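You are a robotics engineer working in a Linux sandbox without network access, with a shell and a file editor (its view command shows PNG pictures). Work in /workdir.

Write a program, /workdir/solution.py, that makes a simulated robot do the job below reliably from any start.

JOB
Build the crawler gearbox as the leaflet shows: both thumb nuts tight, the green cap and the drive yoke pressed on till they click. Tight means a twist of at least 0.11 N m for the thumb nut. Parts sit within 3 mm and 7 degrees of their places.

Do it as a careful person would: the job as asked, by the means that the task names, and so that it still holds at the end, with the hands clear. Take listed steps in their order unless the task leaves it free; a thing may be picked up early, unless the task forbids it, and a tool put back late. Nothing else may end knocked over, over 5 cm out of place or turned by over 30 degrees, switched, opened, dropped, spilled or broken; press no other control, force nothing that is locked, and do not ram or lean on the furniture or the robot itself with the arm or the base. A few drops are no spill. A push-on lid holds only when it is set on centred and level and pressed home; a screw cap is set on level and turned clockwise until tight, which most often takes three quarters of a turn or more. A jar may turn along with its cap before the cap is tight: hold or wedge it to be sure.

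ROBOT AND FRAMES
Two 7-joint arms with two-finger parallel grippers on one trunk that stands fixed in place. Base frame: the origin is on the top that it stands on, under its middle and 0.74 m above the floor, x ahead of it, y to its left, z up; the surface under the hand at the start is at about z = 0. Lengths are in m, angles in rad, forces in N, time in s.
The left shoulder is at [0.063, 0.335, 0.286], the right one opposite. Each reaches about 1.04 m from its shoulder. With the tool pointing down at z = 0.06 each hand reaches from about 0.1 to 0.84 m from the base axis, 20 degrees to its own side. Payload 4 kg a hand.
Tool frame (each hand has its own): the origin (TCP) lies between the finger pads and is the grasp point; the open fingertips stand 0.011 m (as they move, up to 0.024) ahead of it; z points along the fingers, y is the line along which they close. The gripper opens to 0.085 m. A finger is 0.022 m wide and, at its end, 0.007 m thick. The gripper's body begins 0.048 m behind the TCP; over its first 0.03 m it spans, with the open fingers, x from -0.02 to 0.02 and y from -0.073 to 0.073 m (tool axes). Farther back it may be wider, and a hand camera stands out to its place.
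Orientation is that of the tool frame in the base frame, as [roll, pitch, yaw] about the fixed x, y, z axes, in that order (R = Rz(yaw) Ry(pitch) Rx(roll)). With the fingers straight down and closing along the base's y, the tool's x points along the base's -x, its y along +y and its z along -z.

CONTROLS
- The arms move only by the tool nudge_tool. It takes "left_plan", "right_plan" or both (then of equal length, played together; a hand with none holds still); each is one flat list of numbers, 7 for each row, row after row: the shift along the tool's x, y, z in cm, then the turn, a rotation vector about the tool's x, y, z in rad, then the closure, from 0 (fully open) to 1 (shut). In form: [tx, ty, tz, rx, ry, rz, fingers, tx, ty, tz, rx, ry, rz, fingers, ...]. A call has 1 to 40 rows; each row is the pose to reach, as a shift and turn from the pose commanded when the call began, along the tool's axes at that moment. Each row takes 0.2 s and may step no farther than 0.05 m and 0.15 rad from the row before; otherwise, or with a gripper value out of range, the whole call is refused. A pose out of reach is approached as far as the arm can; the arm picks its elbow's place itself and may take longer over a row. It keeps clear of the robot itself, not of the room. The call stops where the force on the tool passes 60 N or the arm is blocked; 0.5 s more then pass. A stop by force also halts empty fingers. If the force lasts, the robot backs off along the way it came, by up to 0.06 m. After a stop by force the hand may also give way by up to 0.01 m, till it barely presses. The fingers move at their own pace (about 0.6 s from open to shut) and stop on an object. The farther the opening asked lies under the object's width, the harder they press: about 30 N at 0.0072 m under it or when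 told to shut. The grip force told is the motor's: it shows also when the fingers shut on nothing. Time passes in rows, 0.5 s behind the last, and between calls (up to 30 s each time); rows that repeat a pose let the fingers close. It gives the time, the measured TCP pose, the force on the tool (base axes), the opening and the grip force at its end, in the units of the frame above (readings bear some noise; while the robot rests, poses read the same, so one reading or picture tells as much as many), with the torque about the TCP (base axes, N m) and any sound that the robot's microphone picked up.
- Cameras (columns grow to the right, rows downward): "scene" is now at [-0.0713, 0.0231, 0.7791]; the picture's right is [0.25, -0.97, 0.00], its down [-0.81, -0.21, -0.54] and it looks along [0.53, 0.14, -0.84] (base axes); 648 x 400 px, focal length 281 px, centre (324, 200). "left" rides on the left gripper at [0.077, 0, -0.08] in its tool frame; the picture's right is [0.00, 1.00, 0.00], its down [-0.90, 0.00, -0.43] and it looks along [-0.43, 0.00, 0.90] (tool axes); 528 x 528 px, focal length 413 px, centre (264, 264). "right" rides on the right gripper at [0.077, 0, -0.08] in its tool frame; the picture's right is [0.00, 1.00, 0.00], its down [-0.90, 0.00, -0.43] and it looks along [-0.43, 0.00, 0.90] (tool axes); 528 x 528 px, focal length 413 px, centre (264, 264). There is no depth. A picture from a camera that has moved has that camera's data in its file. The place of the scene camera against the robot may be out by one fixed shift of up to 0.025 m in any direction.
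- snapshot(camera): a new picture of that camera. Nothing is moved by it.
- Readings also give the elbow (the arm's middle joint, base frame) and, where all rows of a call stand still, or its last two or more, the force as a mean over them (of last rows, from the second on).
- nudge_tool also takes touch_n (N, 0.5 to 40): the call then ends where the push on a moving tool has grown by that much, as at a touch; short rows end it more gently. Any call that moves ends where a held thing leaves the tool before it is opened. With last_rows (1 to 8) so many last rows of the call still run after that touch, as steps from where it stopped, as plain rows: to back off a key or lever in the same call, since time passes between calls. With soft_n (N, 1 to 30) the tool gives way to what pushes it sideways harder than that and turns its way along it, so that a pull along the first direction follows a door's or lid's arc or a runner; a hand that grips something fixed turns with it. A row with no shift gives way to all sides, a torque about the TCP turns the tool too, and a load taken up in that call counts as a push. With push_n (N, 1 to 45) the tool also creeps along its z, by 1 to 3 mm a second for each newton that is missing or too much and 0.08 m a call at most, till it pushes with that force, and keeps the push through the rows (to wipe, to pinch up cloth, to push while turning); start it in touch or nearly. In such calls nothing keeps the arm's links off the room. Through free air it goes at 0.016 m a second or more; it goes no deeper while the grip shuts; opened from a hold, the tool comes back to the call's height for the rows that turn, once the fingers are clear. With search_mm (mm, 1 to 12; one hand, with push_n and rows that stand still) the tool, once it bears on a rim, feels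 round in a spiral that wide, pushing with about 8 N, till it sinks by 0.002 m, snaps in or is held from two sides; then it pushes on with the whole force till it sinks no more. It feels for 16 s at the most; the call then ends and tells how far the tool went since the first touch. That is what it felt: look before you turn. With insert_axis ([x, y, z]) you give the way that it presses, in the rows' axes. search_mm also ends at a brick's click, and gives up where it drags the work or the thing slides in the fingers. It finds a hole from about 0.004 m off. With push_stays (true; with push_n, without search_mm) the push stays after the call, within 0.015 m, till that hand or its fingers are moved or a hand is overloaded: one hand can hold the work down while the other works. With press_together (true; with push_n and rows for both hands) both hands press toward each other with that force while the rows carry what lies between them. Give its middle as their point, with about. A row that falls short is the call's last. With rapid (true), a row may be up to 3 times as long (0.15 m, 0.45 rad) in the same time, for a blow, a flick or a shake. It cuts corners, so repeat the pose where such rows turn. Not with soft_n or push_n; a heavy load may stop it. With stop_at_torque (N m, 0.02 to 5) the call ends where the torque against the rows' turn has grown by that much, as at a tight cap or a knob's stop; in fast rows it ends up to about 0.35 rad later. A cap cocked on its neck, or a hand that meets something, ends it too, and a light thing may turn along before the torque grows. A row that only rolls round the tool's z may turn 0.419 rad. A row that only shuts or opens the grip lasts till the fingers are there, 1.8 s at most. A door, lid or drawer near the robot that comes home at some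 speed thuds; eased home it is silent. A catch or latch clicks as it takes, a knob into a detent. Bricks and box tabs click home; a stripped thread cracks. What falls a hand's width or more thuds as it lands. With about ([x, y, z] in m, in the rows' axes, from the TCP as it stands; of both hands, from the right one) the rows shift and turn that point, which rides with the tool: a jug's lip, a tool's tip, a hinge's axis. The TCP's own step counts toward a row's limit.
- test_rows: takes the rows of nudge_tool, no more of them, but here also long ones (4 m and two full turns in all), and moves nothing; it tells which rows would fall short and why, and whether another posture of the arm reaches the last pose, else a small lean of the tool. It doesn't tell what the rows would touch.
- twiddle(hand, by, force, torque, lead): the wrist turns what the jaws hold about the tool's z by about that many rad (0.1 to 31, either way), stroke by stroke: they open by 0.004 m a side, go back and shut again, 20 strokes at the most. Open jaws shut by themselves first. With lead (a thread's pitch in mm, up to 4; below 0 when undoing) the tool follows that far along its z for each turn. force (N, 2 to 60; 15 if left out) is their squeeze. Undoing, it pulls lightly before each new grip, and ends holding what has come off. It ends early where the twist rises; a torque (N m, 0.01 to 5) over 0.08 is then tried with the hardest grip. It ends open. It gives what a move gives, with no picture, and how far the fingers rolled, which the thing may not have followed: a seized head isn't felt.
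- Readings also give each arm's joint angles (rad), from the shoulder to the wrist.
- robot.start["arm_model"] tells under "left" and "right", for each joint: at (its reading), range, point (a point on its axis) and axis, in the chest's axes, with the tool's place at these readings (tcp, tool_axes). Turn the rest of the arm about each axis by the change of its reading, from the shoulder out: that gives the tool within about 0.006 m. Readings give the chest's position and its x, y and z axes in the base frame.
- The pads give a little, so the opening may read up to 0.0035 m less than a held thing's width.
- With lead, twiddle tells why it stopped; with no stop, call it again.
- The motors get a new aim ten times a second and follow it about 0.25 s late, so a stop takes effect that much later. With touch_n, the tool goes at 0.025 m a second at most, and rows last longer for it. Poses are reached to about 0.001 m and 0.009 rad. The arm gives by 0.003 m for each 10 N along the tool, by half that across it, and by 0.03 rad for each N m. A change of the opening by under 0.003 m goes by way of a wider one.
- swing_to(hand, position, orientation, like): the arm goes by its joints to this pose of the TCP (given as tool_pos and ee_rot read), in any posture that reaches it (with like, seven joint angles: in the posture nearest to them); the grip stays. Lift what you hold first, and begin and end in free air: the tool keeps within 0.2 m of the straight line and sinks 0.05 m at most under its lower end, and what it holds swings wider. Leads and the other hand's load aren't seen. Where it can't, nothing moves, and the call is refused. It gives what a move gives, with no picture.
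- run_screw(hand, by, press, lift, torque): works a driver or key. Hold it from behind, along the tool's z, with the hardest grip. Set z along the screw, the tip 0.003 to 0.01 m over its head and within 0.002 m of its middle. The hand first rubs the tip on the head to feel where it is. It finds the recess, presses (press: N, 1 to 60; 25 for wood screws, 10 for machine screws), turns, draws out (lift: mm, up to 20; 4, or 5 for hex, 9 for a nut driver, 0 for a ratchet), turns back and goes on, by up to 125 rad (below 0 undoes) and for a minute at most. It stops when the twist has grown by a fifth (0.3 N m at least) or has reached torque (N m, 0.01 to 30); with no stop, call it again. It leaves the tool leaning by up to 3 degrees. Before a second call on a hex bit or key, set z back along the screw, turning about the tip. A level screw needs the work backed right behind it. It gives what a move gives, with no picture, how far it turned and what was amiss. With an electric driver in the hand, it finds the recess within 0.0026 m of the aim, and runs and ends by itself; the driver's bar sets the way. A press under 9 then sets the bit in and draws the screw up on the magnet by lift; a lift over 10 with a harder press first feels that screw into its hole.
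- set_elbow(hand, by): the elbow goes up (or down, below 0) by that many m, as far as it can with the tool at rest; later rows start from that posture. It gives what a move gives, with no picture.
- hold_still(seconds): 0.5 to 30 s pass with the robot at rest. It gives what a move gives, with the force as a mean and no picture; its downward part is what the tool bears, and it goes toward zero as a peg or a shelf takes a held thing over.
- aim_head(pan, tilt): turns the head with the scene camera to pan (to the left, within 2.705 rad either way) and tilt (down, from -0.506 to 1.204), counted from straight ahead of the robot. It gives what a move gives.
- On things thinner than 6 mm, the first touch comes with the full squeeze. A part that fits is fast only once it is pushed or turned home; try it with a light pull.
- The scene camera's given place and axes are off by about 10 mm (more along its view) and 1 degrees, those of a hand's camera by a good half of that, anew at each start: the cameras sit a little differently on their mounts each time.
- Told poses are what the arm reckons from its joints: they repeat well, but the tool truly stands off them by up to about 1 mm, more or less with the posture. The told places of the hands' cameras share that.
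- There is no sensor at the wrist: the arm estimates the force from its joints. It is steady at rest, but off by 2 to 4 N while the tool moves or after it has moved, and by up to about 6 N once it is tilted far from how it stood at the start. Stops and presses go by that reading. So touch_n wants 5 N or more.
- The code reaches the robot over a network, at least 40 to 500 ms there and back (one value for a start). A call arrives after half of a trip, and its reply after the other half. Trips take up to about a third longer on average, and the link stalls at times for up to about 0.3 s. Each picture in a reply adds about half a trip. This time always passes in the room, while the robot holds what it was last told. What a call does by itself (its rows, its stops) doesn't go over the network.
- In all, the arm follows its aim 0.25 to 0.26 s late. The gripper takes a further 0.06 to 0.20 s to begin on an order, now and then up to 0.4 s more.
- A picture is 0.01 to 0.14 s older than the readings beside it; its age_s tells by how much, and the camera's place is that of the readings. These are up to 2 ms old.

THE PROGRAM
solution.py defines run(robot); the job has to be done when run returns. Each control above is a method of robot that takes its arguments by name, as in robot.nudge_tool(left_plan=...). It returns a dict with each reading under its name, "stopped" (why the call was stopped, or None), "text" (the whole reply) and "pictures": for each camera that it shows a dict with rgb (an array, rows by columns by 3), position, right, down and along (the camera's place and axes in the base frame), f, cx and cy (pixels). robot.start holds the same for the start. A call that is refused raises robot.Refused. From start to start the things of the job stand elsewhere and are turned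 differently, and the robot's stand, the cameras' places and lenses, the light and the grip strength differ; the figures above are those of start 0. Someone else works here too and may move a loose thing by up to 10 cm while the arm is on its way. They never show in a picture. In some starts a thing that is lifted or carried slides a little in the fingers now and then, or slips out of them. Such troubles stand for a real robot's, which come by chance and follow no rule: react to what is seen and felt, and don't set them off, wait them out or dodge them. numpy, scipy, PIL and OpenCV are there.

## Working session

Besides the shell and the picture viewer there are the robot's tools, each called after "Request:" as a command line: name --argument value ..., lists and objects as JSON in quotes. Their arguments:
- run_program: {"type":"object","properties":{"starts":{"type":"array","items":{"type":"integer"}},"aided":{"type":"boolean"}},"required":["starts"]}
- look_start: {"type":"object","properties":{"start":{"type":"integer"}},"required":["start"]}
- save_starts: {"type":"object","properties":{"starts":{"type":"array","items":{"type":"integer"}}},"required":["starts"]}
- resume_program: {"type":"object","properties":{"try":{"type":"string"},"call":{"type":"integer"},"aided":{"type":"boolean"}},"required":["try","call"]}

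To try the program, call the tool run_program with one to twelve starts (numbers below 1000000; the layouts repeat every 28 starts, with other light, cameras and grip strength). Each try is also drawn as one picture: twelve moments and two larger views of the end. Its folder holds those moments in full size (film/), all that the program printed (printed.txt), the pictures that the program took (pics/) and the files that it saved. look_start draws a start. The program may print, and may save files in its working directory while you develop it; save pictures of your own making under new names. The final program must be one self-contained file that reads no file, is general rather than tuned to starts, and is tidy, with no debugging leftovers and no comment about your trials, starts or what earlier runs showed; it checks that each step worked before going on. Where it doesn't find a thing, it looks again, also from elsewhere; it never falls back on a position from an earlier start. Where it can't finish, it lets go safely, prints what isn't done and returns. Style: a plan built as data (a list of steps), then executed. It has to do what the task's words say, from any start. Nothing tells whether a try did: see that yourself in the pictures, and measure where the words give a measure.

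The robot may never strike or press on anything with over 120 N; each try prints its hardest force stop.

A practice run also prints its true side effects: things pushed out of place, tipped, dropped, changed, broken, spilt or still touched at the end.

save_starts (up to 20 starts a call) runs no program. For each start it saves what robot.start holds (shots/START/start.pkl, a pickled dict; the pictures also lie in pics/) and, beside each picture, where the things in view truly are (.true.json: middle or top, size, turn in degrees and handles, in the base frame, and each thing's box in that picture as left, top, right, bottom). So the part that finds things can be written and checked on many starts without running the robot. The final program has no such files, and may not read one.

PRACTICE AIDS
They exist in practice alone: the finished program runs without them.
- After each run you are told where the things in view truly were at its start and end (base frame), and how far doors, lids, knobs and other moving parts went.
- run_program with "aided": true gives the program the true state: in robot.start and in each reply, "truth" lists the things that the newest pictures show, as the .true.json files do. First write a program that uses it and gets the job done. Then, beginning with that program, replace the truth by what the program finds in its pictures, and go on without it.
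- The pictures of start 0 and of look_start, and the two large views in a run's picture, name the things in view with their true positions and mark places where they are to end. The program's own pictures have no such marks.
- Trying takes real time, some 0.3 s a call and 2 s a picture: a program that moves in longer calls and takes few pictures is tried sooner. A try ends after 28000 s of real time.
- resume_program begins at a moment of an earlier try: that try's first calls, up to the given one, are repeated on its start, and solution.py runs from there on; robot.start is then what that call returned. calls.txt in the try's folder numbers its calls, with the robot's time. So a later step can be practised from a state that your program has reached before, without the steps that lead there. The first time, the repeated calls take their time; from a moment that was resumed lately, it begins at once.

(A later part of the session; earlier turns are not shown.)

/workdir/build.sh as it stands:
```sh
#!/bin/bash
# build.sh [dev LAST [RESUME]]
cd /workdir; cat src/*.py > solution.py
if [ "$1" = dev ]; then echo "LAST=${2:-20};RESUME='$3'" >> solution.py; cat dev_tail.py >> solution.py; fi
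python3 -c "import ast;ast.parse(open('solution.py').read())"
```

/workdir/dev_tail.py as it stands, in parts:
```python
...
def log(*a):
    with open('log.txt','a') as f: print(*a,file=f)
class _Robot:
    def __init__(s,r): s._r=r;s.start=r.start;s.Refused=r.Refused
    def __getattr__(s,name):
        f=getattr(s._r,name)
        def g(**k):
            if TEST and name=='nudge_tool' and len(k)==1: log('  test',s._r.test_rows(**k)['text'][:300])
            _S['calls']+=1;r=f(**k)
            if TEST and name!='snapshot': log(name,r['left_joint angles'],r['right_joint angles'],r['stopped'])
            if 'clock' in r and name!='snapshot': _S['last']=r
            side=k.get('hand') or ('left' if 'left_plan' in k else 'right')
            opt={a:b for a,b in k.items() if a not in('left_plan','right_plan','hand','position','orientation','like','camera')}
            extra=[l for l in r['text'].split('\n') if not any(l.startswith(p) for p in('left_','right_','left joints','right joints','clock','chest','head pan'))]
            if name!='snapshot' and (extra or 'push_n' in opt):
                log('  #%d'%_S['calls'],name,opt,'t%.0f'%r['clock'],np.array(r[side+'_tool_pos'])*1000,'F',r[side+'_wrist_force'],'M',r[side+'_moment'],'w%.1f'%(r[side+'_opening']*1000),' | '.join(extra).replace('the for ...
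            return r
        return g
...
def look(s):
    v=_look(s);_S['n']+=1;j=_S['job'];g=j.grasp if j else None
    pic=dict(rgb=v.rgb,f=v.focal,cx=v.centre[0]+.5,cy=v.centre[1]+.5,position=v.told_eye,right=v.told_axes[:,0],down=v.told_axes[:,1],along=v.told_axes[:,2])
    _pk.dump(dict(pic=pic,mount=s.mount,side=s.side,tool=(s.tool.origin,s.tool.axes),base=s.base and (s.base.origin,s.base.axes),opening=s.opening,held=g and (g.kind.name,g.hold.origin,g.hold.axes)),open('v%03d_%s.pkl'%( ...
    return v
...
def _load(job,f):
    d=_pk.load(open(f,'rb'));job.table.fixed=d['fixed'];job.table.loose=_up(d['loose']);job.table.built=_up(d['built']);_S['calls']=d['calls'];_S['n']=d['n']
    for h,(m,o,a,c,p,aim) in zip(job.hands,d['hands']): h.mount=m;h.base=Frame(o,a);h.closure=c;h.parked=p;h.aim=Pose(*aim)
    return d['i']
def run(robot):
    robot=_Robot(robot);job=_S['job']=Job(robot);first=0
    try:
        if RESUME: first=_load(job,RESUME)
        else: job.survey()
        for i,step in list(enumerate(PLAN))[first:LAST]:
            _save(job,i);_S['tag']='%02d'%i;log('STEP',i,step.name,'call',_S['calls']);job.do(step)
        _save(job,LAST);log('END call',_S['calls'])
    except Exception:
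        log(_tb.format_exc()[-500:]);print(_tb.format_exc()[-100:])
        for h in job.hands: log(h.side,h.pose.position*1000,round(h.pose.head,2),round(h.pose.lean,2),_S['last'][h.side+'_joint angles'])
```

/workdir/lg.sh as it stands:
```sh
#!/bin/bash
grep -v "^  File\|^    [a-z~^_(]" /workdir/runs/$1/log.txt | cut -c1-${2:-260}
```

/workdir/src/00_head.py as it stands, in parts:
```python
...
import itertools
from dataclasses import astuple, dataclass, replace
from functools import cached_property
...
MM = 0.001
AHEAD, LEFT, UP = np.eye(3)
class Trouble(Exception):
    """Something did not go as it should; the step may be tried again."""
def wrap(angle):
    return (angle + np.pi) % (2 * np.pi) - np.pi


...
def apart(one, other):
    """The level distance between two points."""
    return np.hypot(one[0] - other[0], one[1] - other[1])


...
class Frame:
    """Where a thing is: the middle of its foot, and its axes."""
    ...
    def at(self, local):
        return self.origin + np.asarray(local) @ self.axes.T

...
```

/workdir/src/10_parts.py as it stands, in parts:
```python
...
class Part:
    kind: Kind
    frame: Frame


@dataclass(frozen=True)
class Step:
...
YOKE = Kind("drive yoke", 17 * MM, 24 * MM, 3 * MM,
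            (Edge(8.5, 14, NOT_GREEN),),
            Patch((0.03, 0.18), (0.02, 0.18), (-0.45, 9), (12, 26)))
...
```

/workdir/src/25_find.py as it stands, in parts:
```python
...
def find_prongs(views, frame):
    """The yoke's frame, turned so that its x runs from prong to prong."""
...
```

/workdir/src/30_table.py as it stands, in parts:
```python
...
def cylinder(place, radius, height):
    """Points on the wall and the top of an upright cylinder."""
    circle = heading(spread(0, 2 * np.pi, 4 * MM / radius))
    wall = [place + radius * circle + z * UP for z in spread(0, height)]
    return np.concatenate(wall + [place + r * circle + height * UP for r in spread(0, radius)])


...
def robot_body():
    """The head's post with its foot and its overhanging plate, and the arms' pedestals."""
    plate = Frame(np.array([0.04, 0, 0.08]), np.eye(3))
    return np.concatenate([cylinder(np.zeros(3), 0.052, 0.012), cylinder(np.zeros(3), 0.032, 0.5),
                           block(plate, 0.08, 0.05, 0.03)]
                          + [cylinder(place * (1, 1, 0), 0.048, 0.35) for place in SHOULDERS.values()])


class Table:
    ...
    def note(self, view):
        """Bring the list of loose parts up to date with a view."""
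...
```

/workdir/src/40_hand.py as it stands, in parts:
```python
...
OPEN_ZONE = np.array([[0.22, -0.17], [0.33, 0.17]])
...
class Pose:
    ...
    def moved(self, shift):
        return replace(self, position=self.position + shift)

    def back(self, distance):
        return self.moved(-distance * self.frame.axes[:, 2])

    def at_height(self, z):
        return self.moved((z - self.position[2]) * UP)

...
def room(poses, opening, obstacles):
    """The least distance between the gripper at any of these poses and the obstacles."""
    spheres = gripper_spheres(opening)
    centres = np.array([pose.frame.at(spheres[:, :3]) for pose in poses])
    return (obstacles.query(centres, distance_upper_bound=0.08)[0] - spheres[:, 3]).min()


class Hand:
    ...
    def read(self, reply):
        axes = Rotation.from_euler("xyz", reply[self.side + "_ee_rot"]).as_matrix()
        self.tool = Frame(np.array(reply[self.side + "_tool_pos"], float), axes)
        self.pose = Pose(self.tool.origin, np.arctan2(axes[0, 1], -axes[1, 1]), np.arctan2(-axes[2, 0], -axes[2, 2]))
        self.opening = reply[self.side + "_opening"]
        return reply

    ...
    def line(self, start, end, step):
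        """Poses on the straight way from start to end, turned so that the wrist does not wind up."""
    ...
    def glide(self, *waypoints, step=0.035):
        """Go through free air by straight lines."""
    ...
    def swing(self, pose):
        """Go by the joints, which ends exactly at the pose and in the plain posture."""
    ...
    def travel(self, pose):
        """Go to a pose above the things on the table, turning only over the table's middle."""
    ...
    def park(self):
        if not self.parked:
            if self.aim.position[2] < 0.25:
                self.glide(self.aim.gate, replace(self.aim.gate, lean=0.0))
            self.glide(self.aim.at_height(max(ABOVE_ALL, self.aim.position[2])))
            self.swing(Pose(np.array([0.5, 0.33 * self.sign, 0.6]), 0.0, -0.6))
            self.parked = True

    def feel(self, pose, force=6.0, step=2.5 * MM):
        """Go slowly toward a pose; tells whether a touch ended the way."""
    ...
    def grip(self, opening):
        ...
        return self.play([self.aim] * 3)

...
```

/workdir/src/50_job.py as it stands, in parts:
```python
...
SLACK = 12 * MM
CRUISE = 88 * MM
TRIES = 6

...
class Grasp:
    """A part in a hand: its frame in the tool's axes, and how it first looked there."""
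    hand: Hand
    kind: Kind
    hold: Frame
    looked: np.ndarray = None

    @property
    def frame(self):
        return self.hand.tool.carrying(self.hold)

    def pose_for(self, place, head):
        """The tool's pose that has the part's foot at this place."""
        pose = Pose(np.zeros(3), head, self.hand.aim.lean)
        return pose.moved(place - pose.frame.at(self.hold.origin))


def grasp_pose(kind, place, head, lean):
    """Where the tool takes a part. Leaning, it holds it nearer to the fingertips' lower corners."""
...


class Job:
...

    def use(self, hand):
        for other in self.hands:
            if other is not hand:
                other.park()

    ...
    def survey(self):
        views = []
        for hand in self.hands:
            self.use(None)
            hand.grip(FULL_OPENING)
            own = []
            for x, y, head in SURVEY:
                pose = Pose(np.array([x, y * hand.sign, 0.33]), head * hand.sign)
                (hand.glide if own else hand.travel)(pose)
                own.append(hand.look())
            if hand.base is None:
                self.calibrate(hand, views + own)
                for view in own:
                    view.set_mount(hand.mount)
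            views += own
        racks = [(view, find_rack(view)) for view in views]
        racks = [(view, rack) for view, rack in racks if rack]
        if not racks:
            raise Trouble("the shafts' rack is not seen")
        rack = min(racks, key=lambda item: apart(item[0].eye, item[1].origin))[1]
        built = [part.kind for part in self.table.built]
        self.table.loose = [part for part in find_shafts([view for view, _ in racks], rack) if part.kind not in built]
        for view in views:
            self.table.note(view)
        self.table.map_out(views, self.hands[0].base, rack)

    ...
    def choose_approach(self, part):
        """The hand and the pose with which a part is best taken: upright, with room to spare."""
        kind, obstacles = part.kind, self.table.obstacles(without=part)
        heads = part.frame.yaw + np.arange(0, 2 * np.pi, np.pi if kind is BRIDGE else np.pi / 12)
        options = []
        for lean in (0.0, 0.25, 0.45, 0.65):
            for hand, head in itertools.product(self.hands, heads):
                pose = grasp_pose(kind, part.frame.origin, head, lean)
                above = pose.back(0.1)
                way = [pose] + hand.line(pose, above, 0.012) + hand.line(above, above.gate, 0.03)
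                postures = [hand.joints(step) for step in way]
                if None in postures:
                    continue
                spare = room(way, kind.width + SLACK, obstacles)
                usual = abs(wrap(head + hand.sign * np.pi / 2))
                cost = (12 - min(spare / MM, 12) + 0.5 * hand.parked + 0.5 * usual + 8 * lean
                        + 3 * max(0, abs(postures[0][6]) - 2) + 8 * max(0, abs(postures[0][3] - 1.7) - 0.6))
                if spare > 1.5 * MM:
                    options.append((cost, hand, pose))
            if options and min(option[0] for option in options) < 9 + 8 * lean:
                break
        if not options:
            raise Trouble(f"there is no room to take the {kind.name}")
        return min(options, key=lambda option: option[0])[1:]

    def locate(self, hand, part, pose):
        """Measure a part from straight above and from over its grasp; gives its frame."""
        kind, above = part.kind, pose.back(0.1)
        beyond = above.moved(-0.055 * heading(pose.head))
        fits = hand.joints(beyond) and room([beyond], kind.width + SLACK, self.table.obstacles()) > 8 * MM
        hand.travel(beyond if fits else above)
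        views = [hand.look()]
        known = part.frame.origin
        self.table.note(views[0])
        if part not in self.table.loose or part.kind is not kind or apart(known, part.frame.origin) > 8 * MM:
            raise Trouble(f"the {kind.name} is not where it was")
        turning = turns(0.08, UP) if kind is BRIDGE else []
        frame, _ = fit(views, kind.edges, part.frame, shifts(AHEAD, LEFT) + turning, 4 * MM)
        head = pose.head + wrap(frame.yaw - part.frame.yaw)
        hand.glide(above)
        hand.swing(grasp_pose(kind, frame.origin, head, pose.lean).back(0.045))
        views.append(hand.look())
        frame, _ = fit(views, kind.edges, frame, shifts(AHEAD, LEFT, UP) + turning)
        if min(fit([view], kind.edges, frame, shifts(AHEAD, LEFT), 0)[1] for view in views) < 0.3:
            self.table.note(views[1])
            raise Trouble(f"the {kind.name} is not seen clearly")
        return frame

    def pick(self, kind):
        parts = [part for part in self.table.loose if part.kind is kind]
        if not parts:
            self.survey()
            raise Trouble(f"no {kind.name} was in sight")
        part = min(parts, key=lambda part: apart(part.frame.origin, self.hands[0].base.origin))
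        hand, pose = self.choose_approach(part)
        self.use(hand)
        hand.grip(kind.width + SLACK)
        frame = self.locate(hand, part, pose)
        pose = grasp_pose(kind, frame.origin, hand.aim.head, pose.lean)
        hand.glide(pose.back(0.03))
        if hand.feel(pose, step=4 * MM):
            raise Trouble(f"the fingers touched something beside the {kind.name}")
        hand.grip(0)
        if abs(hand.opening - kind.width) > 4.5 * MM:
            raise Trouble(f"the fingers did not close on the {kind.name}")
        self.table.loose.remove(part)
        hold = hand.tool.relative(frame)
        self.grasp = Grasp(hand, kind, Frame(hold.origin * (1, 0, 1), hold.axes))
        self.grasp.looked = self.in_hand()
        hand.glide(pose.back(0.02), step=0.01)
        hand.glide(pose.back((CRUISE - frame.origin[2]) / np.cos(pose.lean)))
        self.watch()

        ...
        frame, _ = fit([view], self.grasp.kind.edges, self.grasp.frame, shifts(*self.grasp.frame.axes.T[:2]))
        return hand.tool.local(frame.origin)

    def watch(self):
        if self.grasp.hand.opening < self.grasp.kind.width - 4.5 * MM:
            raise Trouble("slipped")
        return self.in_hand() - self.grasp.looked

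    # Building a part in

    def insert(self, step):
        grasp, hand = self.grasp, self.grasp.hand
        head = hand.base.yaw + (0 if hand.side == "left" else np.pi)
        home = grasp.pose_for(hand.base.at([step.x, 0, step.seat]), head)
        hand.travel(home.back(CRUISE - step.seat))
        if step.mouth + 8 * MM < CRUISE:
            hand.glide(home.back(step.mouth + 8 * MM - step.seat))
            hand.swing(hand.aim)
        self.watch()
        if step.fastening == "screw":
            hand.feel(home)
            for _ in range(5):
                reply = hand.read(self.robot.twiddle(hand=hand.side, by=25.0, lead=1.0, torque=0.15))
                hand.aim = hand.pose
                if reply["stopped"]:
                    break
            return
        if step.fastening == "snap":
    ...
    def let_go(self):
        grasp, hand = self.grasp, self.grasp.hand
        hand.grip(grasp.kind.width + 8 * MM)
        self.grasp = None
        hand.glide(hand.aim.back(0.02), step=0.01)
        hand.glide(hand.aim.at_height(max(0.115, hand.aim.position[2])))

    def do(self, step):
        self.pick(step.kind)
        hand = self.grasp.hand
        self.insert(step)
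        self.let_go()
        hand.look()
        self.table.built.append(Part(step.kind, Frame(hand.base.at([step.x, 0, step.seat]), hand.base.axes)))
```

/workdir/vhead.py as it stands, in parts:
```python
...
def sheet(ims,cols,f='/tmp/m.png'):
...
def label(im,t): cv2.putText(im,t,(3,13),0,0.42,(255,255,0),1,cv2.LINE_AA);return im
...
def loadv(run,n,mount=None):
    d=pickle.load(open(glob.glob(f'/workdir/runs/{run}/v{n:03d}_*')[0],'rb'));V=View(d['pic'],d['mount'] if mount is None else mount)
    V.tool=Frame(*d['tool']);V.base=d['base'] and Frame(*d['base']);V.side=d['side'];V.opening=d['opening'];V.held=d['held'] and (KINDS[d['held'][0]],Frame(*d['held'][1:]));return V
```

View /tmp/m.png

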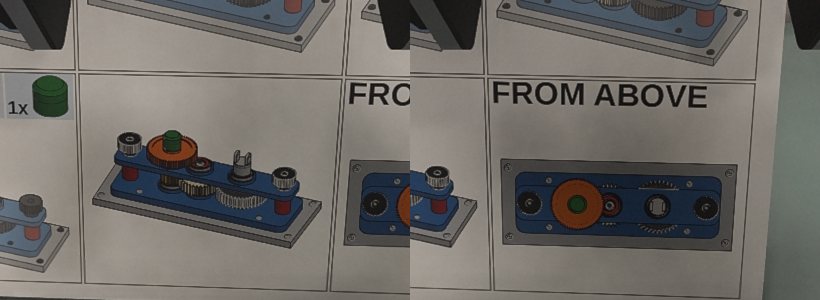

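```bash
cd /workdir && sed -i "s/V.tool=Frame(\*d\['tool'\]);/V.tool=Frame(*d['tool']);V.mount=d['mount'];/" vhead.py && python3 - <<'EOF'
s=open('src/50_job.py').read()
s=s.replace('''        return frame

    def pick(''','''        return find_prongs(views, frame) if kind is YOKE else frame

    def pick(''')
a=s.index("    # Building a part in")
s=s[:a]+'''    def set_down(self):
        """Put the held part on the nearest free spot from which it can be taken upright."""
        grasp, hand = self.grasp, self.grasp.hand
        kind, head, obstacles = grasp.kind, hand.aim.head, self.table.obstacles()
        spots = self.table.cells[::2, ::2].reshape(-1, 3)
        spots = spots[obstacles.query(spots + 10 * MM * UP)[0] > kind.width / 2 + 22 * MM]
        for spot in sorted(spots, key=lambda spot: apart(spot, grasp.frame.origin))[:600]:
            pose, upright = grasp.pose_for(spot, head), grasp_pose(kind, spot, head, 0.0)
            above = pose.at_height(hand.aim.position[2])
            way = hand.line(hand.aim, above, 0.03) + hand.line(above, pose, 0.02) + [upright, upright.back(0.1)]
            if all(map(hand.joints, way)) and room(way[2:], kind.width + SLACK, obstacles) > 14 * MM:
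                break
        else:
            raise Trouble(f"there is no free spot for the {kind.name}")
        hand.glide(above, pose.moved(12 * MM * UP))
        hand.feel(pose.moved(-1.5 * MM * UP))
        self.table.loose.append(Part(kind, Frame(spot, np.eye(3))))
        self.let_go()

    # Building a part in

    def insert(self, step):
        grasp, hand = self.grasp, self.grasp.hand
        head = hand.base.yaw + (0 if hand.side == "left" else np.pi)
        if step.kind is YOKE:
            turn = wrap(2 * (hand.base.yaw - grasp.frame.yaw + hand.aim.head - head)) / 2
            head += turn
        home = grasp.pose_for(hand.base.at([step.x, 0, step.seat]), head)
        hand.travel(home.back(CRUISE - step.seat))
        if step.mouth + 8 * MM < CRUISE:
            hand.glide(home.back(step.mouth + 8 * MM - step.seat))
            hand.swing(hand.aim)
        self.watch()
'''+s[s.index('        if step.fastening == "screw":'):]
s=s.replace('''        self.pick(step.kind)
        hand = self''','''        self.pick(step.kind)
        if self.grasp.hand.aim.lean:
            self.set_down()
            self.pick(step.kind)
        hand = self''')
s=s.replace('''        hand.glide(hand.aim.back(0.02), step=0.01)
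        hand.glide(hand.aim.at_height(max(0.115, hand.aim.position[2])))''','''        hand.glide(hand.aim.back(0.02), step=0.01)
        hand.glide(hand.aim.back(max(0.0, 0.12 - hand.aim.position[2]) / np.cos(hand.aim.lean)))''')
open('src/50_job.py','w').write(s)
EOF
./build.sh dev 20 /workdir/runs/017_start0/state12.pkl
```

```text
(no output)
```

Request:
resume_program --try "017_start0" --call 469

```text
start 0: the program ran to its end; ended at 816 s after 25 calls; force stops 0; side effects: none; picture: runs/018_start0/film.png
truly, at the start (base frame, m): ball bearing middle [0.065, 0.235, 0.004], turned 177.0 degrees; ball bearing middle [0.158, 0.016, 0.004], turned 118.0 degrees; ball bearing middle [0.451, 0.368, 0.004], turned -44.0 degrees; ball bearing middle [0.351, 0.321, 0.004], turned 58.0 degrees; ball bearing middle [0.147, 0.118, 0.004], turned 103.0 degrees; ball bearing middle [0.097, 0.169, 0.004], turned 50.0 degrees; long shaft middle [0.422, 0.029, 0.039], turned -91.0 degrees; short shaft middle [0.422, -0.016, 0.029], turned -91.0 degrees; output shaft middle [0.423, 0.074, 0.034], turned -91.0 degrees; small gear middle [0.151, -0.043, 0.008], turned -12.0 degrees; idler gear middle [0.142, -0.196, 0.008], turned -34.0 degrees; large gear middle [0.243, 0.188, 0.008], turned -24.0 degrees; spur gear middle [0.378, -0.191, 0.006], turned -86.0 degrees; bearing bridge middle [0.356, 0.012, 0.016], turned -90.0 degrees; spacer middle [0.388, -0.286, 0.012], turned 9.0 degrees; spacer middle [0.472, -0.302, 0.012], turned -131.0 degrees
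truly, at the end (base frame, m): ball bearing middle [0.04, 0.219, 0.004], turned 177.0 degrees; ball bearing middle [0.277, 0.045, 0.02], turned 118.0 degrees; ball bearing middle [0.451, 0.368, 0.004], turned -44.0 degrees; ball bearing middle [0.351, 0.321, 0.004], turned 58.0 degrees; bearing bridge middle [0.278, 0.008, 0.045], turned -90.0 degrees; spacer middle [0.277, 0.09, 0.028], turned 10.0 degrees; thumb nut middle [0.293, 0.303, 0.009], turned 49.0 degrees; thumb nut middle [0.393, 0.249, 0.009], turned -141.0 degrees; drive yoke middle [0.212, -0.016, 0.012], turned -71.0 degrees; plate rest middle [0.356, 0.01, 0.006], turned -90.0 degrees; shaft holder middle [0.422, 0.029, 0.009], turned -91.0 degrees
['stopped'] or 'out of reach'}")
<run_path>.Trouble: the right hand did not get there: out of reach
```

```bash
cd /workdir && ./lg.sh 018_start0 380 | head -90
```

```text
STEP 12 first upper bearing call 469
 approach bearing [ 64.1 235.5   0. ] right head -2.62 lean 0.25
 located v98 [ 65.4 235.4  -0.4] yaw 0.000
 in_hand v99 [0.51, -0.28, -0.13] hold [ 1.5  0.  27.3] w22.1 aimerr [-0.1 -0.3 -0.1]
 in_hand v100 [0.5, -0.23, -0.13] hold [ 1.5  0.  27.3] w22.1 aimerr [ 0.3 -0.1 -0.1]
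   foot [-211.8 -237.4   -0.6]
 approach bearing [ 40. 220.   0.] right head 2.62 lean 0.00
  #494 nudge_tool {} t816 [ 98.  190.3 127.4] F [2.0, -0.1, 1.0] M [0.18, 0.23, 0.0] w33.7 right hand out of reach, approached as far as the arm can: row 23 (row 23: the arm would meet the other arm; short by 0.011 m and 0.0 rad)
1, in travel
               pose.at_height(z), pose)
               ^^^^^^^^^^^^^^^^^^^^^^^^
<run_path>.Trouble: the right hand did not get there: out of reach

left [499.8 330.2 599.7] -0.0 -0.6 [0.017, -0.026, 0.024, 1.103, -0.007, 1.47, 0.009]
right [ 98.  190.3 127.4] 2.62 -0.0 [1.6, 0.674, 0.176, 1.503, -0.134, 0.977, 1.236]
```

```bash
cd /workdir && python3 - <<'EOF'
s=open('src/30_table.py').read()
s=s.replace("cylinder(np.zeros(3), 0.032, 0.5)","cylinder(np.zeros(3), 0.04, 0.5)").replace("(1, 1, 0), 0.048, 0.35)","(1, 1, 0), 0.062, 0.35)")
s=s.replace("and the arms' pedestals.","and the arms' pedestals,\n    with some of the distance that the robot keeps from itself.")
open('src/30_table.py','w').write(s)
s=open('src/50_job.py').read()
s=s.replace('''        for spot in sorted(spots, key=lambda spot: apart(spot, grasp.frame.origin))[:600]:''','''        outside = np.linalg.norm(spots[:, :2] - np.clip(spots[:, :2], *OPEN_ZONE), axis=1)
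        ways = np.linalg.norm(spots[:, :2] - grasp.frame.origin[:2], axis=1) + 1.5 * np.maximum(outside - 0.06, 0)
        for spot in spots[np.argsort(ways)[:600]]:''')
open('src/50_job.py','w').write(s)
s=open('dev_tail.py').read()
s=s.replace("job.table.fixed=d['fixed'];","job.table.fixed=np.concatenate([d['fixed'],robot_body()]);")
open('dev_tail.py','w').write(s)
EOF
./build.sh dev 20 /workdir/runs/017_start0/state12.pkl
```

```text
(no output)
```

Request:
resume_program --try "017_start0" --call 469

```text
start 0: the program ran to its end; ended at 799 s after 16 calls; force stops 0; side effects: none; picture: runs/019_start0/film.png
truly, at the start (base frame, m): ball bearing middle [0.065, 0.235, 0.004], turned 177.0 degrees; ball bearing middle [0.158, 0.016, 0.004], turned 118.0 degrees; ball bearing middle [0.451, 0.368, 0.004], turned -44.0 degrees; ball bearing middle [0.351, 0.321, 0.004], turned 58.0 degrees; ball bearing middle [0.147, 0.118, 0.004], turned 103.0 degrees; ball bearing middle [0.097, 0.169, 0.004], turned 50.0 degrees; long shaft middle [0.422, 0.029, 0.039], turned -91.0 degrees; short shaft middle [0.422, -0.016, 0.029], turned -91.0 degrees; output shaft middle [0.423, 0.074, 0.034], turned -91.0 degrees; small gear middle [0.151, -0.043, 0.008], turned -12.0 degrees; idler gear middle [0.142, -0.196, 0.008], turned -34.0 degrees; large gear middle [0.243, 0.188, 0.008], turned -24.0 degrees; spur gear middle [0.378, -0.191, 0.006], turned -86.0 degrees; bearing bridge middle [0.356, 0.012, 0.016], turned -90.0 degrees; spacer middle [0.388, -0.286, 0.012], turned 9.0 degrees; spacer middle [0.472, -0.302, 0.012], turned -131.0 degrees
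truly, at the end (base frame, m): ball bearing middle [0.071, 0.225, 0.004], turned 156.0 degrees; ball bearing middle [0.451, 0.368, 0.004], turned -44.0 degrees; ball bearing middle [0.351, 0.321, 0.004], turned 58.0 degrees; idler gear middle [0.277, 0.016, 0.031], turned -35.0 degrees; large gear middle [0.277, -0.03, 0.031], turned -24.0 degrees; spur gear middle [0.378, -0.191, 0.006], turned -86.0 degrees; bearing bridge middle [0.278, 0.008, 0.045], turned -90.0 degrees; thumb nut middle [0.293, 0.303, 0.009], turned 49.0 degrees; thumb nut middle [0.393, 0.249, 0.009], turned -141.0 degrees; retaining cap middle [0.297, -0.172, 0.008], turned -151.0 degrees; drive yoke middle [0.212, -0.016, 0.012], turned -71.0 degrees; plate rest middle [0.356, 0.01, 0.006], turned -90.0 degrees; shaft holder middle [0.422, 0.029, 0.009], turned -91.0 degrees
^
  File "solution.py", line 991, in watch
    raise Trouble("slipped")
<run_path>.Trouble: slipped
```

```bash
cd /workdir && ./lg.sh 019_start0 380 | grep -v in_hand| head -90
```

```text
STEP 12 first upper bearing call 469
 approach bearing [ 64.1 235.5   0. ] right head -1.05 lean 0.25
 located v98 [ 65.3 236.3  -1.4] yaw 0.000
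nt call last):
                                                                               ~~~~~~^^^^^^
<run_path>.Trouble: slipped

left [499.7 330.2 599.7] -0.0 -0.6 [0.017, -0.026, 0.024, 1.103, -0.007, 1.468, 0.009]
right [ 79.4 212.2 115.3] -1.04 0.25 [1.368, 0.634, -0.126, 1.677, -0.115, 0.637, -2.419]
```

```bash
cd /workdir && ./lg.sh 019_start0 380 | grep in_hand; cat > t4.py <<'EOF'
from vhead import *
import sys
ims=[]
for a in sys.argv[1:]:
    r,n=a.split(':');V=loadv(r,int(n));ims.append(label(np.ascontiguousarray(cv2.resize(V.rgb[::-1,::-1],(400,400),interpolation=cv2.INTER_AREA)),a))
sheet(ims,min(4,len(ims)))
EOF
python3 t4.py 019_start0:98 019_start0:99 018_start0:99
```

```text
 in_hand v99 [0.42, -0.67, -0.11] hold [ 1.3  0.  28.1] w22.1 aimerr [ 0.5 -0.3  0.7]
```

View /tmp/m.png

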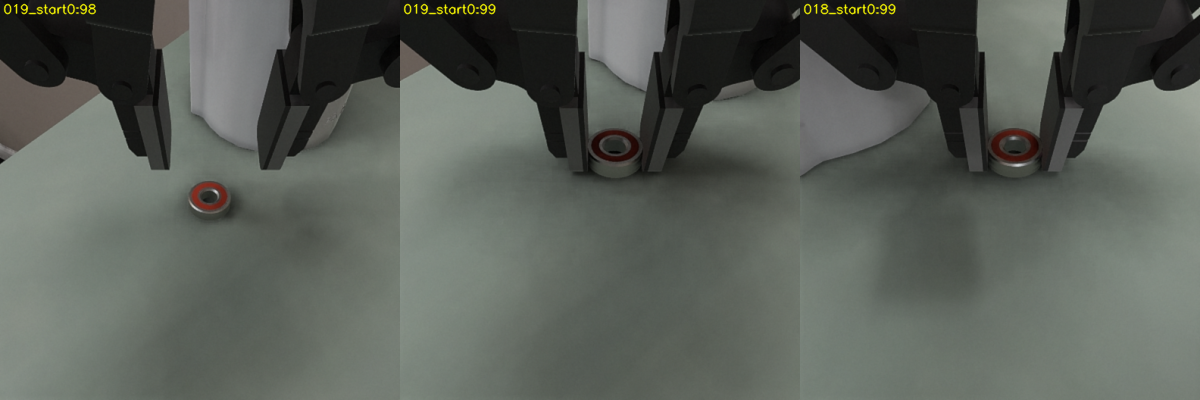

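```bash
cd /workdir && python3 - <<'EOF'
s=open('src/50_job.py').read()
a=s.index("    def do(self, step):")
s=s[:a]+'''    def recover(self):
        """Put down what is held, bring the hand up, and look for a part that was lost."""
        hand = self.working
        if self.grasp and self.grasp.holds:
            hand.glide(hand.aim.back(max(0.0, CRUISE - self.grasp.frame.origin[2]) / np.cos(hand.aim.lean)))
            self.set_down()
            return
        lost, self.grasp = self.grasp, None
        hand.grip(max(hand.opening, 0.02) + 8 * MM)
        hand.glide(hand.aim.back(max(0.0, 0.12 - hand.aim.position[2]) / np.cos(hand.aim.lean)))
        if lost:
            hand.glide(hand.aim.back(0.08))
            self.table.note(hand.look())

    def attempt(self, step):
        self.pick(step.kind)
        if self.grasp.hand.aim.lean:
            self.set_down()
            self.pick(step.kind)
        hand = self.grasp.hand
        self.insert(step)
        self.let_go()
        hand.look()
        self.table.built.append(Part(step.kind, Frame(hand.base.at([step.x, 0, step.seat]), hand.base.axes)))

    def do(self, step):
        for _ in range(TRIES):
            try:
                return self.attempt(step)
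            except (Trouble, self.robot.Refused) as trouble:
                print(f"{step.name}: {trouble}")
                self.recover()
        raise Trouble(f"the {step.name} is not in place")


'''
s=s.replace('''    def pose_for(''','''    @property
    def holds(self):
        return abs(self.hand.opening - self.kind.width) < 4.5 * MM

    def pose_for(''')
s=s.replace("if self.grasp.hand.opening < self.grasp.kind.width - 4.5 * MM:","if not self.grasp.holds:")
s=s.replace('''    def use(self, hand):
''','''    def use(self, hand):
        self.working = hand
''')
s=s.replace('''            self.use(None)
''','''            self.use(hand)
            hand.park()
''')
s=s.replace('''                if spare > 1.5 * MM:''','''                cost += sum(6 for other, old in part.tried if other is hand and abs(wrap(old.head - head)) < 0.4)
                if spare > 1.5 * MM:''')
s=s.replace('''        self.use(hand)
        hand.grip(kind.width''','''        part.tried.append((hand, pose))
        self.use(hand)
        hand.grip(kind.width''')
s=s.replace('''            hand.swing(hand.aim)
        self.watch()''','''            hand.swing(hand.aim)
        self.watch()''').replace("TRIES = 6","TRIES = 3")
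open('src/50_job.py','w').write(s)
s=open('src/10_parts.py').read()
s=s.replace('''    frame: Frame

''','''    frame: Frame
    tried: list = field(default_factory=list)

''')
open('src/10_parts.py','w').write(s)
s=open('src/00_head.py').read()
s=s.replace("dataclass, replace","dataclass, field, replace")
open('src/00_head.py','w').write(s)
s=open('dev_tail.py').read()
s=s.replace("class _Robot:","_print=print\ndef print(*a,**k):\n    if k: _print(*a,**k)\n    else: log('!!',*a)\nclass _Robot:")
s=s.replace("print(_tb.format_exc()[-100:])","_print(_tb.format_exc()[-100:])")
s=s.replace("""            if 'clock' in r and name!='snapshot': _S['last']=r
""","""            if 'clock' in r and name!='snapshot':
                _S['last']=r;gr=_S['job'].grasp
                if gr and gr.holds and abs(r[gr.hand.side+'_opening']-gr.hand.opening)>0.002 and r[gr.hand.side+'_opening']<gr.hand.opening: log('  LOST #%d'%_S['calls'],name,'from',gr.frame.origin*1000,'tcp',gr.hand.tool.origin*1000,'to',np.array(r[gr.hand.side+'_tool_pos'])*1000,r[gr.hand.side+'_opening'])
""")
open('dev_tail.py','w').write(s)
EOF
./build.sh dev 20
```

```text
(no output)
```

Request:
run_program --starts '[1,2,3,4,5]'

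```text
start 1: the program ran to its end; ended at 1636 s after 819 calls; force stops 0; side effects: none; picture: runs/020_start1/film.png
truly, at the start (base frame, m): ball bearing middle [0.102, 0.069, 0.004], turned -18.0 degrees; ball bearing middle [0.444, 0.304, 0.004], turned 80.0 degrees; ball bearing middle [0.305, 0.321, 0.004], turned -2.0 degrees; ball bearing middle [0.177, 0.24, 0.004], turned 127.0 degrees; ball bearing middle [0.112, 0.135, 0.004], turned 148.0 degrees; ball bearing middle [0.186, 0.145, 0.004], turned -47.0 degrees; long shaft middle [0.432, 0.185, 0.039], turned -90.0 degrees; short shaft middle [0.432, 0.14, 0.029], turned -90.0 degrees; output shaft middle [0.432, 0.23, 0.034], turned -90.0 degrees; small gear middle [0.36, 0.268, 0.008], turned 147.0 degrees; idler gear middle [0.136, -0.209, 0.008], turned -70.0 degrees; large gear middle [0.097, -0.001, 0.008], turned 119.0 degrees; spur gear middle [0.379, -0.065, 0.006], turned 45.0 degrees; bearing bridge middle [0.371, 0.093, 0.016], turned -90.0 degrees; spacer middle [0.458, 0.061, 0.012], turned -129.0 degrees; spacer middle [0.374, 0.345, 0.012], turned -121.0 degrees
truly, at the end (base frame, m): ball bearing middle [0.277, 0.07, 0.049], turned 79.0 degrees; ball bearing middle [0.277, 0.115, 0.049], turned -3.0 degrees; long shaft middle [0.277, 0.145, 0.041], turned -90.0 degrees; short shaft middle [0.277, 0.115, 0.031], turned -90.0 degrees; idler gear middle [0.277, 0.115, 0.031], turned -100.0 degrees; large gear middle [0.277, 0.07, 0.031], turned 118.0 degrees; spur gear middle [0.277, 0.145, 0.059], turned 45.0 degrees; bearing bridge middle [0.277, 0.108, 0.045], turned -90.0 degrees; thumb nut middle [0.277, 0.19, 0.054], turned 25.0 degrees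; thumb nut middle [0.277, 0.025, 0.054], turned -88.0 degrees; drive yoke middle [0.277, 0.07, 0.066], turned -88.0 degrees; plate rest middle [0.371, 0.091, 0.006], turned -90.0 degrees; memory card middle [0.261, -0.264, 0.022], turned -90.0 degrees; purple motor driver middle [0.313, -0.266, 0.012], turned -90.0 degrees; memory stick middle [0.261, -0.318, 0.029], turned -90.0 degrees; yellow motor driver middle [0.367, -0.266, 0.012], turned -90.0 degrees
aise Trouble(f"the {step.name} is not in place")
<run_path>.Trouble: the drive yoke is not in place

start 2: the program ran to its end; ended at 1000 s after 707 calls; force stops 0; side effects: none; picture: runs/020_start2/film.png
truly, at the start (base frame, m): ball bearing middle [0.377, -0.102, 0.004], turned -147.0 degrees; ball bearing middle [0.134, 0.025, 0.004], turned 87.0 degrees; ball bearing middle [0.062, 0.145, 0.004], turned 92.0 degrees; ball bearing middle [0.255, 0.14, 0.004], turned 77.0 degrees; ball bearing middle [0.348, 0.258, 0.004], turned 98.0 degrees; ball bearing middle [0.149, 0.074, 0.004], turned 5.0 degrees; long shaft middle [0.382, 0.035, 0.039], turned -90.0 degrees; short shaft middle [0.382, -0.01, 0.029], turned -90.0 degrees; output shaft middle [0.382, 0.08, 0.034], turned -90.0 degrees; small gear middle [0.153, -0.092, 0.008], turned -172.0 degrees; idler gear middle [0.217, -0.285, 0.008], turned -136.0 degrees; large gear middle [0.049, -0.224, 0.008], turned 10.0 degrees; spur gear middle [0.314, -0.272, 0.006], turned -32.0 degrees; bearing bridge middle [0.311, -0.081, 0.016], turned -89.0 degrees; spacer middle [0.047, -0.071, 0.012], turned 117.0 degrees; spacer middle [0.106, -0.092, 0.012], turned 77.0 degrees
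truly, at the end (base frame, m): ball bearing middle [0.21, 0.016, 0.02], turned -166.0 degrees; ball bearing middle [0.227, -0.005, 0.049], turned 92.0 degrees; ball bearing middle [0.348, 0.258, 0.004], turned 98.0 degrees; long shaft middle [0.227, -0.005, 0.041], turned -90.0 degrees; short shaft middle [0.227, -0.034, 0.031], turned -90.0 degrees; output shaft middle [0.227, -0.079, 0.036], turned -90.0 degrees; idler gear middle [0.227, -0.034, 0.031], turned -136.0 degrees; large gear middle [0.227, -0.079, 0.031], turned 14.0 degrees; spur gear middle [0.314, -0.272, 0.006], turned -32.0 degrees; bearing bridge middle [0.227, -0.042, 0.045], turned -90.0 degrees; thumb nut middle [0.253, 0.216, 0.009], turned -27.0 degrees; thumb nut middle [0.302, 0.102, 0.009], turned -151.0 degrees; retaining cap middle [0.261, -0.197, 0.008], turned -164.0 degrees; drive yoke middle [0.124, -0.274, 0.012], turned -180.0 degrees; plate rest middle [0.311, -0.082, 0.006], turned -89.0 degrees; shaft holder middle [0.382, 0.034, 0.009], turned -90.0 degrees
le(f"the {step.name} is not in place")
<run_path>.Trouble: the middle upper bearing is not in place

start 3: the program ran to its end; ended at 1761 s after 791 calls; force stops 0; side effects: none; picture: runs/020_start3/film.png
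truly, at the start (base frame, m): ball bearing middle [0.053, 0.178, 0.004], turned -64.0 degrees; ball bearing middle [0.175, 0.28, 0.004], turned 0.0 degrees; ball bearing middle [-0.004, 0.085, 0.004], turned 22.0 degrees; ball bearing middle [0.382, -0.019, 0.004], turned 75.0 degrees; ball bearing middle [0.201, 0.196, 0.004], turned -139.0 degrees; ball bearing middle [0.131, 0.019, 0.004], turned 5.0 degrees; long shaft middle [0.38, 0.136, 0.039], turned -99.0 degrees; short shaft middle [0.373, 0.091, 0.029], turned -99.0 degrees; output shaft middle [0.386, 0.18, 0.034], turned -99.0 degrees; small gear middle [0.151, -0.052, 0.008], turned 93.0 degrees; idler gear middle [0.383, -0.249, 0.008], turned 26.0 degrees; large gear middle [0.246, -0.184, 0.008], turned 20.0 degrees; spur gear middle [0.058, -0.083, 0.006], turned -8.0 degrees; bearing bridge middle [0.316, -0.05, 0.016], turned -91.0 degrees; spacer middle [0.41, -0.094, 0.012], turned 91.0 degrees; spacer middle [0.412, -0.188, 0.012], turned 165.0 degrees
truly, at the end (base frame, m): ball bearing middle [0.227, -0.03, 0.049], turned 0.0 degrees; ball bearing middle [0.227, 0.015, 0.049], turned 20.0 degrees; long shaft middle [0.227, 0.045, 0.041], turned -99.0 degrees; short shaft middle [0.227, 0.015, 0.031], turned -98.0 degrees; idler gear middle [0.226, 0.015, 0.031], turned 26.0 degrees; large gear middle [0.227, -0.03, 0.031], turned 19.0 degrees; spur gear middle [0.227, 0.046, 0.059], turned -8.0 degrees; bearing bridge middle [0.227, 0.008, 0.045], turned -90.0 degrees; thumb nut middle [0.227, -0.075, 0.054], turned -9.0 degrees; thumb nut middle [0.227, 0.09, 0.054], turned 104.0 degrees; retaining cap middle [0.178, -0.298, 0.008], turned 103.0 degrees; drive yoke middle [0.227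, -0.03, 0.066], turned 98.0 degrees; plate rest middle [0.316, -0.051, 0.006], turned -91.0 degrees; shaft holder middle [0.379, 0.135, 0.009], turned -99.0 degrees; leaflet middle [0.568, 0.021, 0.133], turned -90.0 degrees
aise Trouble(f"the {step.name} is not in place")
<run_path>.Trouble: the drive yoke is not in place

start 4: the program ran to its end; ended at 599 s after 347 calls; force stops 0; side effects: none; picture: runs/020_start4/film.png
truly, at the start (base frame, m): ball bearing middle [0.073, -0.056, 0.004], turned -107.0 degrees; ball bearing middle [0.225, 0.278, 0.004], turned 74.0 degrees; ball bearing middle [0.142, 0.011, 0.004], turned 167.0 degrees; ball bearing middle [0.31, 0.171, 0.004], turned 180.0 degrees; ball bearing middle [0.336, 0.316, 0.004], turned -136.0 degrees; ball bearing middle [0.197, 0.23, 0.004], turned 106.0 degrees; long shaft middle [0.375, 0.069, 0.039], turned -86.0 degrees; short shaft middle [0.378, 0.024, 0.029], turned -86.0 degrees; output shaft middle [0.371, 0.114, 0.034], turned -86.0 degrees; small gear middle [0.115, -0.038, 0.008], turned -179.0 degrees; idler gear middle [0.341, -0.111, 0.008], turned -40.0 degrees; large gear middle [0.113, 0.116, 0.008], turned 163.0 degrees; spur gear middle [0.084, -0.223, 0.006], turned -156.0 degrees; bearing bridge middle [0.31, 0.053, 0.016], turned -90.0 degrees; spacer middle [0.381, 0.192, 0.012], turned -35.0 degrees; spacer middle [0.28, -0.103, 0.012], turned -79.0 degrees
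truly, at the end (base frame, m): ball bearing middle [0.225, 0.278, 0.004], turned 74.0 degrees; ball bearing middle [0.336, 0.316, 0.004], turned -136.0 degrees; ball bearing middle [0.197, 0.23, 0.004], turned 106.0 degrees; small gear middle [0.115, -0.038, 0.008], turned -179.0 degrees; large gear middle [0.113, 0.116, 0.008], turned 163.0 degrees; spur gear middle [0.084, -0.223, 0.006], turned -156.0 degrees; bearing bridge middle [0.31, 0.053, 0.016], turned -90.0 degrees; spacer middle [0.381, 0.192, 0.012], turned -35.0 degrees; thumb nut middle [0.351, 0.376, 0.009], turned -27.0 degrees; thumb nut middle [0.252, 0.219, 0.009], turned 95.0 degrees; drive yoke middle [0.243, -0.134, 0.012], turned 110.0 degrees; shaft holder middle [0.375, 0.069, 0.009], turned -86.0 degrees; memory card middle [0.211, -0.314, 0.022], turned -90.0 degrees; purple motor driver middle [0.263, -0.316, 0.012], turned -90.0 degrees; yellow motor driver middle [0.317, -0.316, 0.012], turned -90.0 degrees; driver holder middle [0.267, -0.34, 0.009], turned -90.0 degrees
aise Trouble(f"the {step.name} is not in place")
<run_path>.Trouble: the small gear is not in place

start 5: the program ran to its end; ended at 1253 s after 704 calls; force stops 0; side effects: none; picture: runs/020_start5/film.png
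truly, at the start (base frame, m): ball bearing middle [0.265, 0.057, 0.004], turned 49.0 degrees; ball bearing middle [0.389, 0.059, 0.004], turned 73.0 degrees; ball bearing middle [0.294, 0.19, 0.004], turned 63.0 degrees; ball bearing middle [0.159, -0.066, 0.004], turned 148.0 degrees; ball bearing middle [0.125, 0.132, 0.004], turned 70.0 degrees; ball bearing middle [0.18, 0.296, 0.004], turned -99.0 degrees; long shaft middle [0.468, 0.005, 0.039], turned -88.0 degrees; short shaft middle [0.469, -0.04, 0.029], turned -88.0 degrees; output shaft middle [0.467, 0.05, 0.034], turned -88.0 degrees; small gear middle [0.348, -0.222, 0.008], turned -136.0 degrees; idler gear middle [0.438, -0.369, 0.008], turned 107.0 degrees; large gear middle [0.176, -0.262, 0.008], turned 164.0 degrees; spur gear middle [0.431, -0.246, 0.006], turned 161.0 degrees; bearing bridge middle [0.398, -0.071, 0.016], turned -96.0 degrees; spacer middle [0.268, -0.366, 0.012], turned -40.0 degrees; thumb nut middle [0.423, 0.159, 0.009], turned -140.0 degrees
truly, at the end (base frame, m): ball bearing middle [0.277, -0.055, 0.049], turned 74.0 degrees; ball bearing middle [0.277, -0.085, 0.049], turned 64.0 degrees; ball bearing middle [0.18, 0.296, 0.004], turned -99.0 degrees; long shaft middle [0.277, -0.055, 0.041], turned -78.0 degrees; short shaft middle [0.277, -0.085, 0.031], turned -87.0 degrees; output shaft middle [0.278, -0.129, 0.036], turned -89.0 degrees; idler gear middle [0.277, -0.085, 0.031], turned 107.0 degrees; large gear middle [0.278, -0.129, 0.031], turned 164.0 degrees; spur gear middle [0.431, -0.246, 0.006], turned 161.0 degrees; bearing bridge middle [0.277, -0.092, 0.045], turned -90.0 degrees; thumb nut middle [0.423, 0.159, 0.009], turned -140.0 degrees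; thumb nut middle [0.199, 0.123, 0.009], turned 95.0 degrees; drive yoke middle [0.199, -0.147, 0.012], turned -84.0 degrees; plate rest middle [0.398, -0.072, 0.006], turned -96.0 degrees
le(f"the {step.name} is not in place")
<run_path>.Trouble: the output upper bearing is not in place
```

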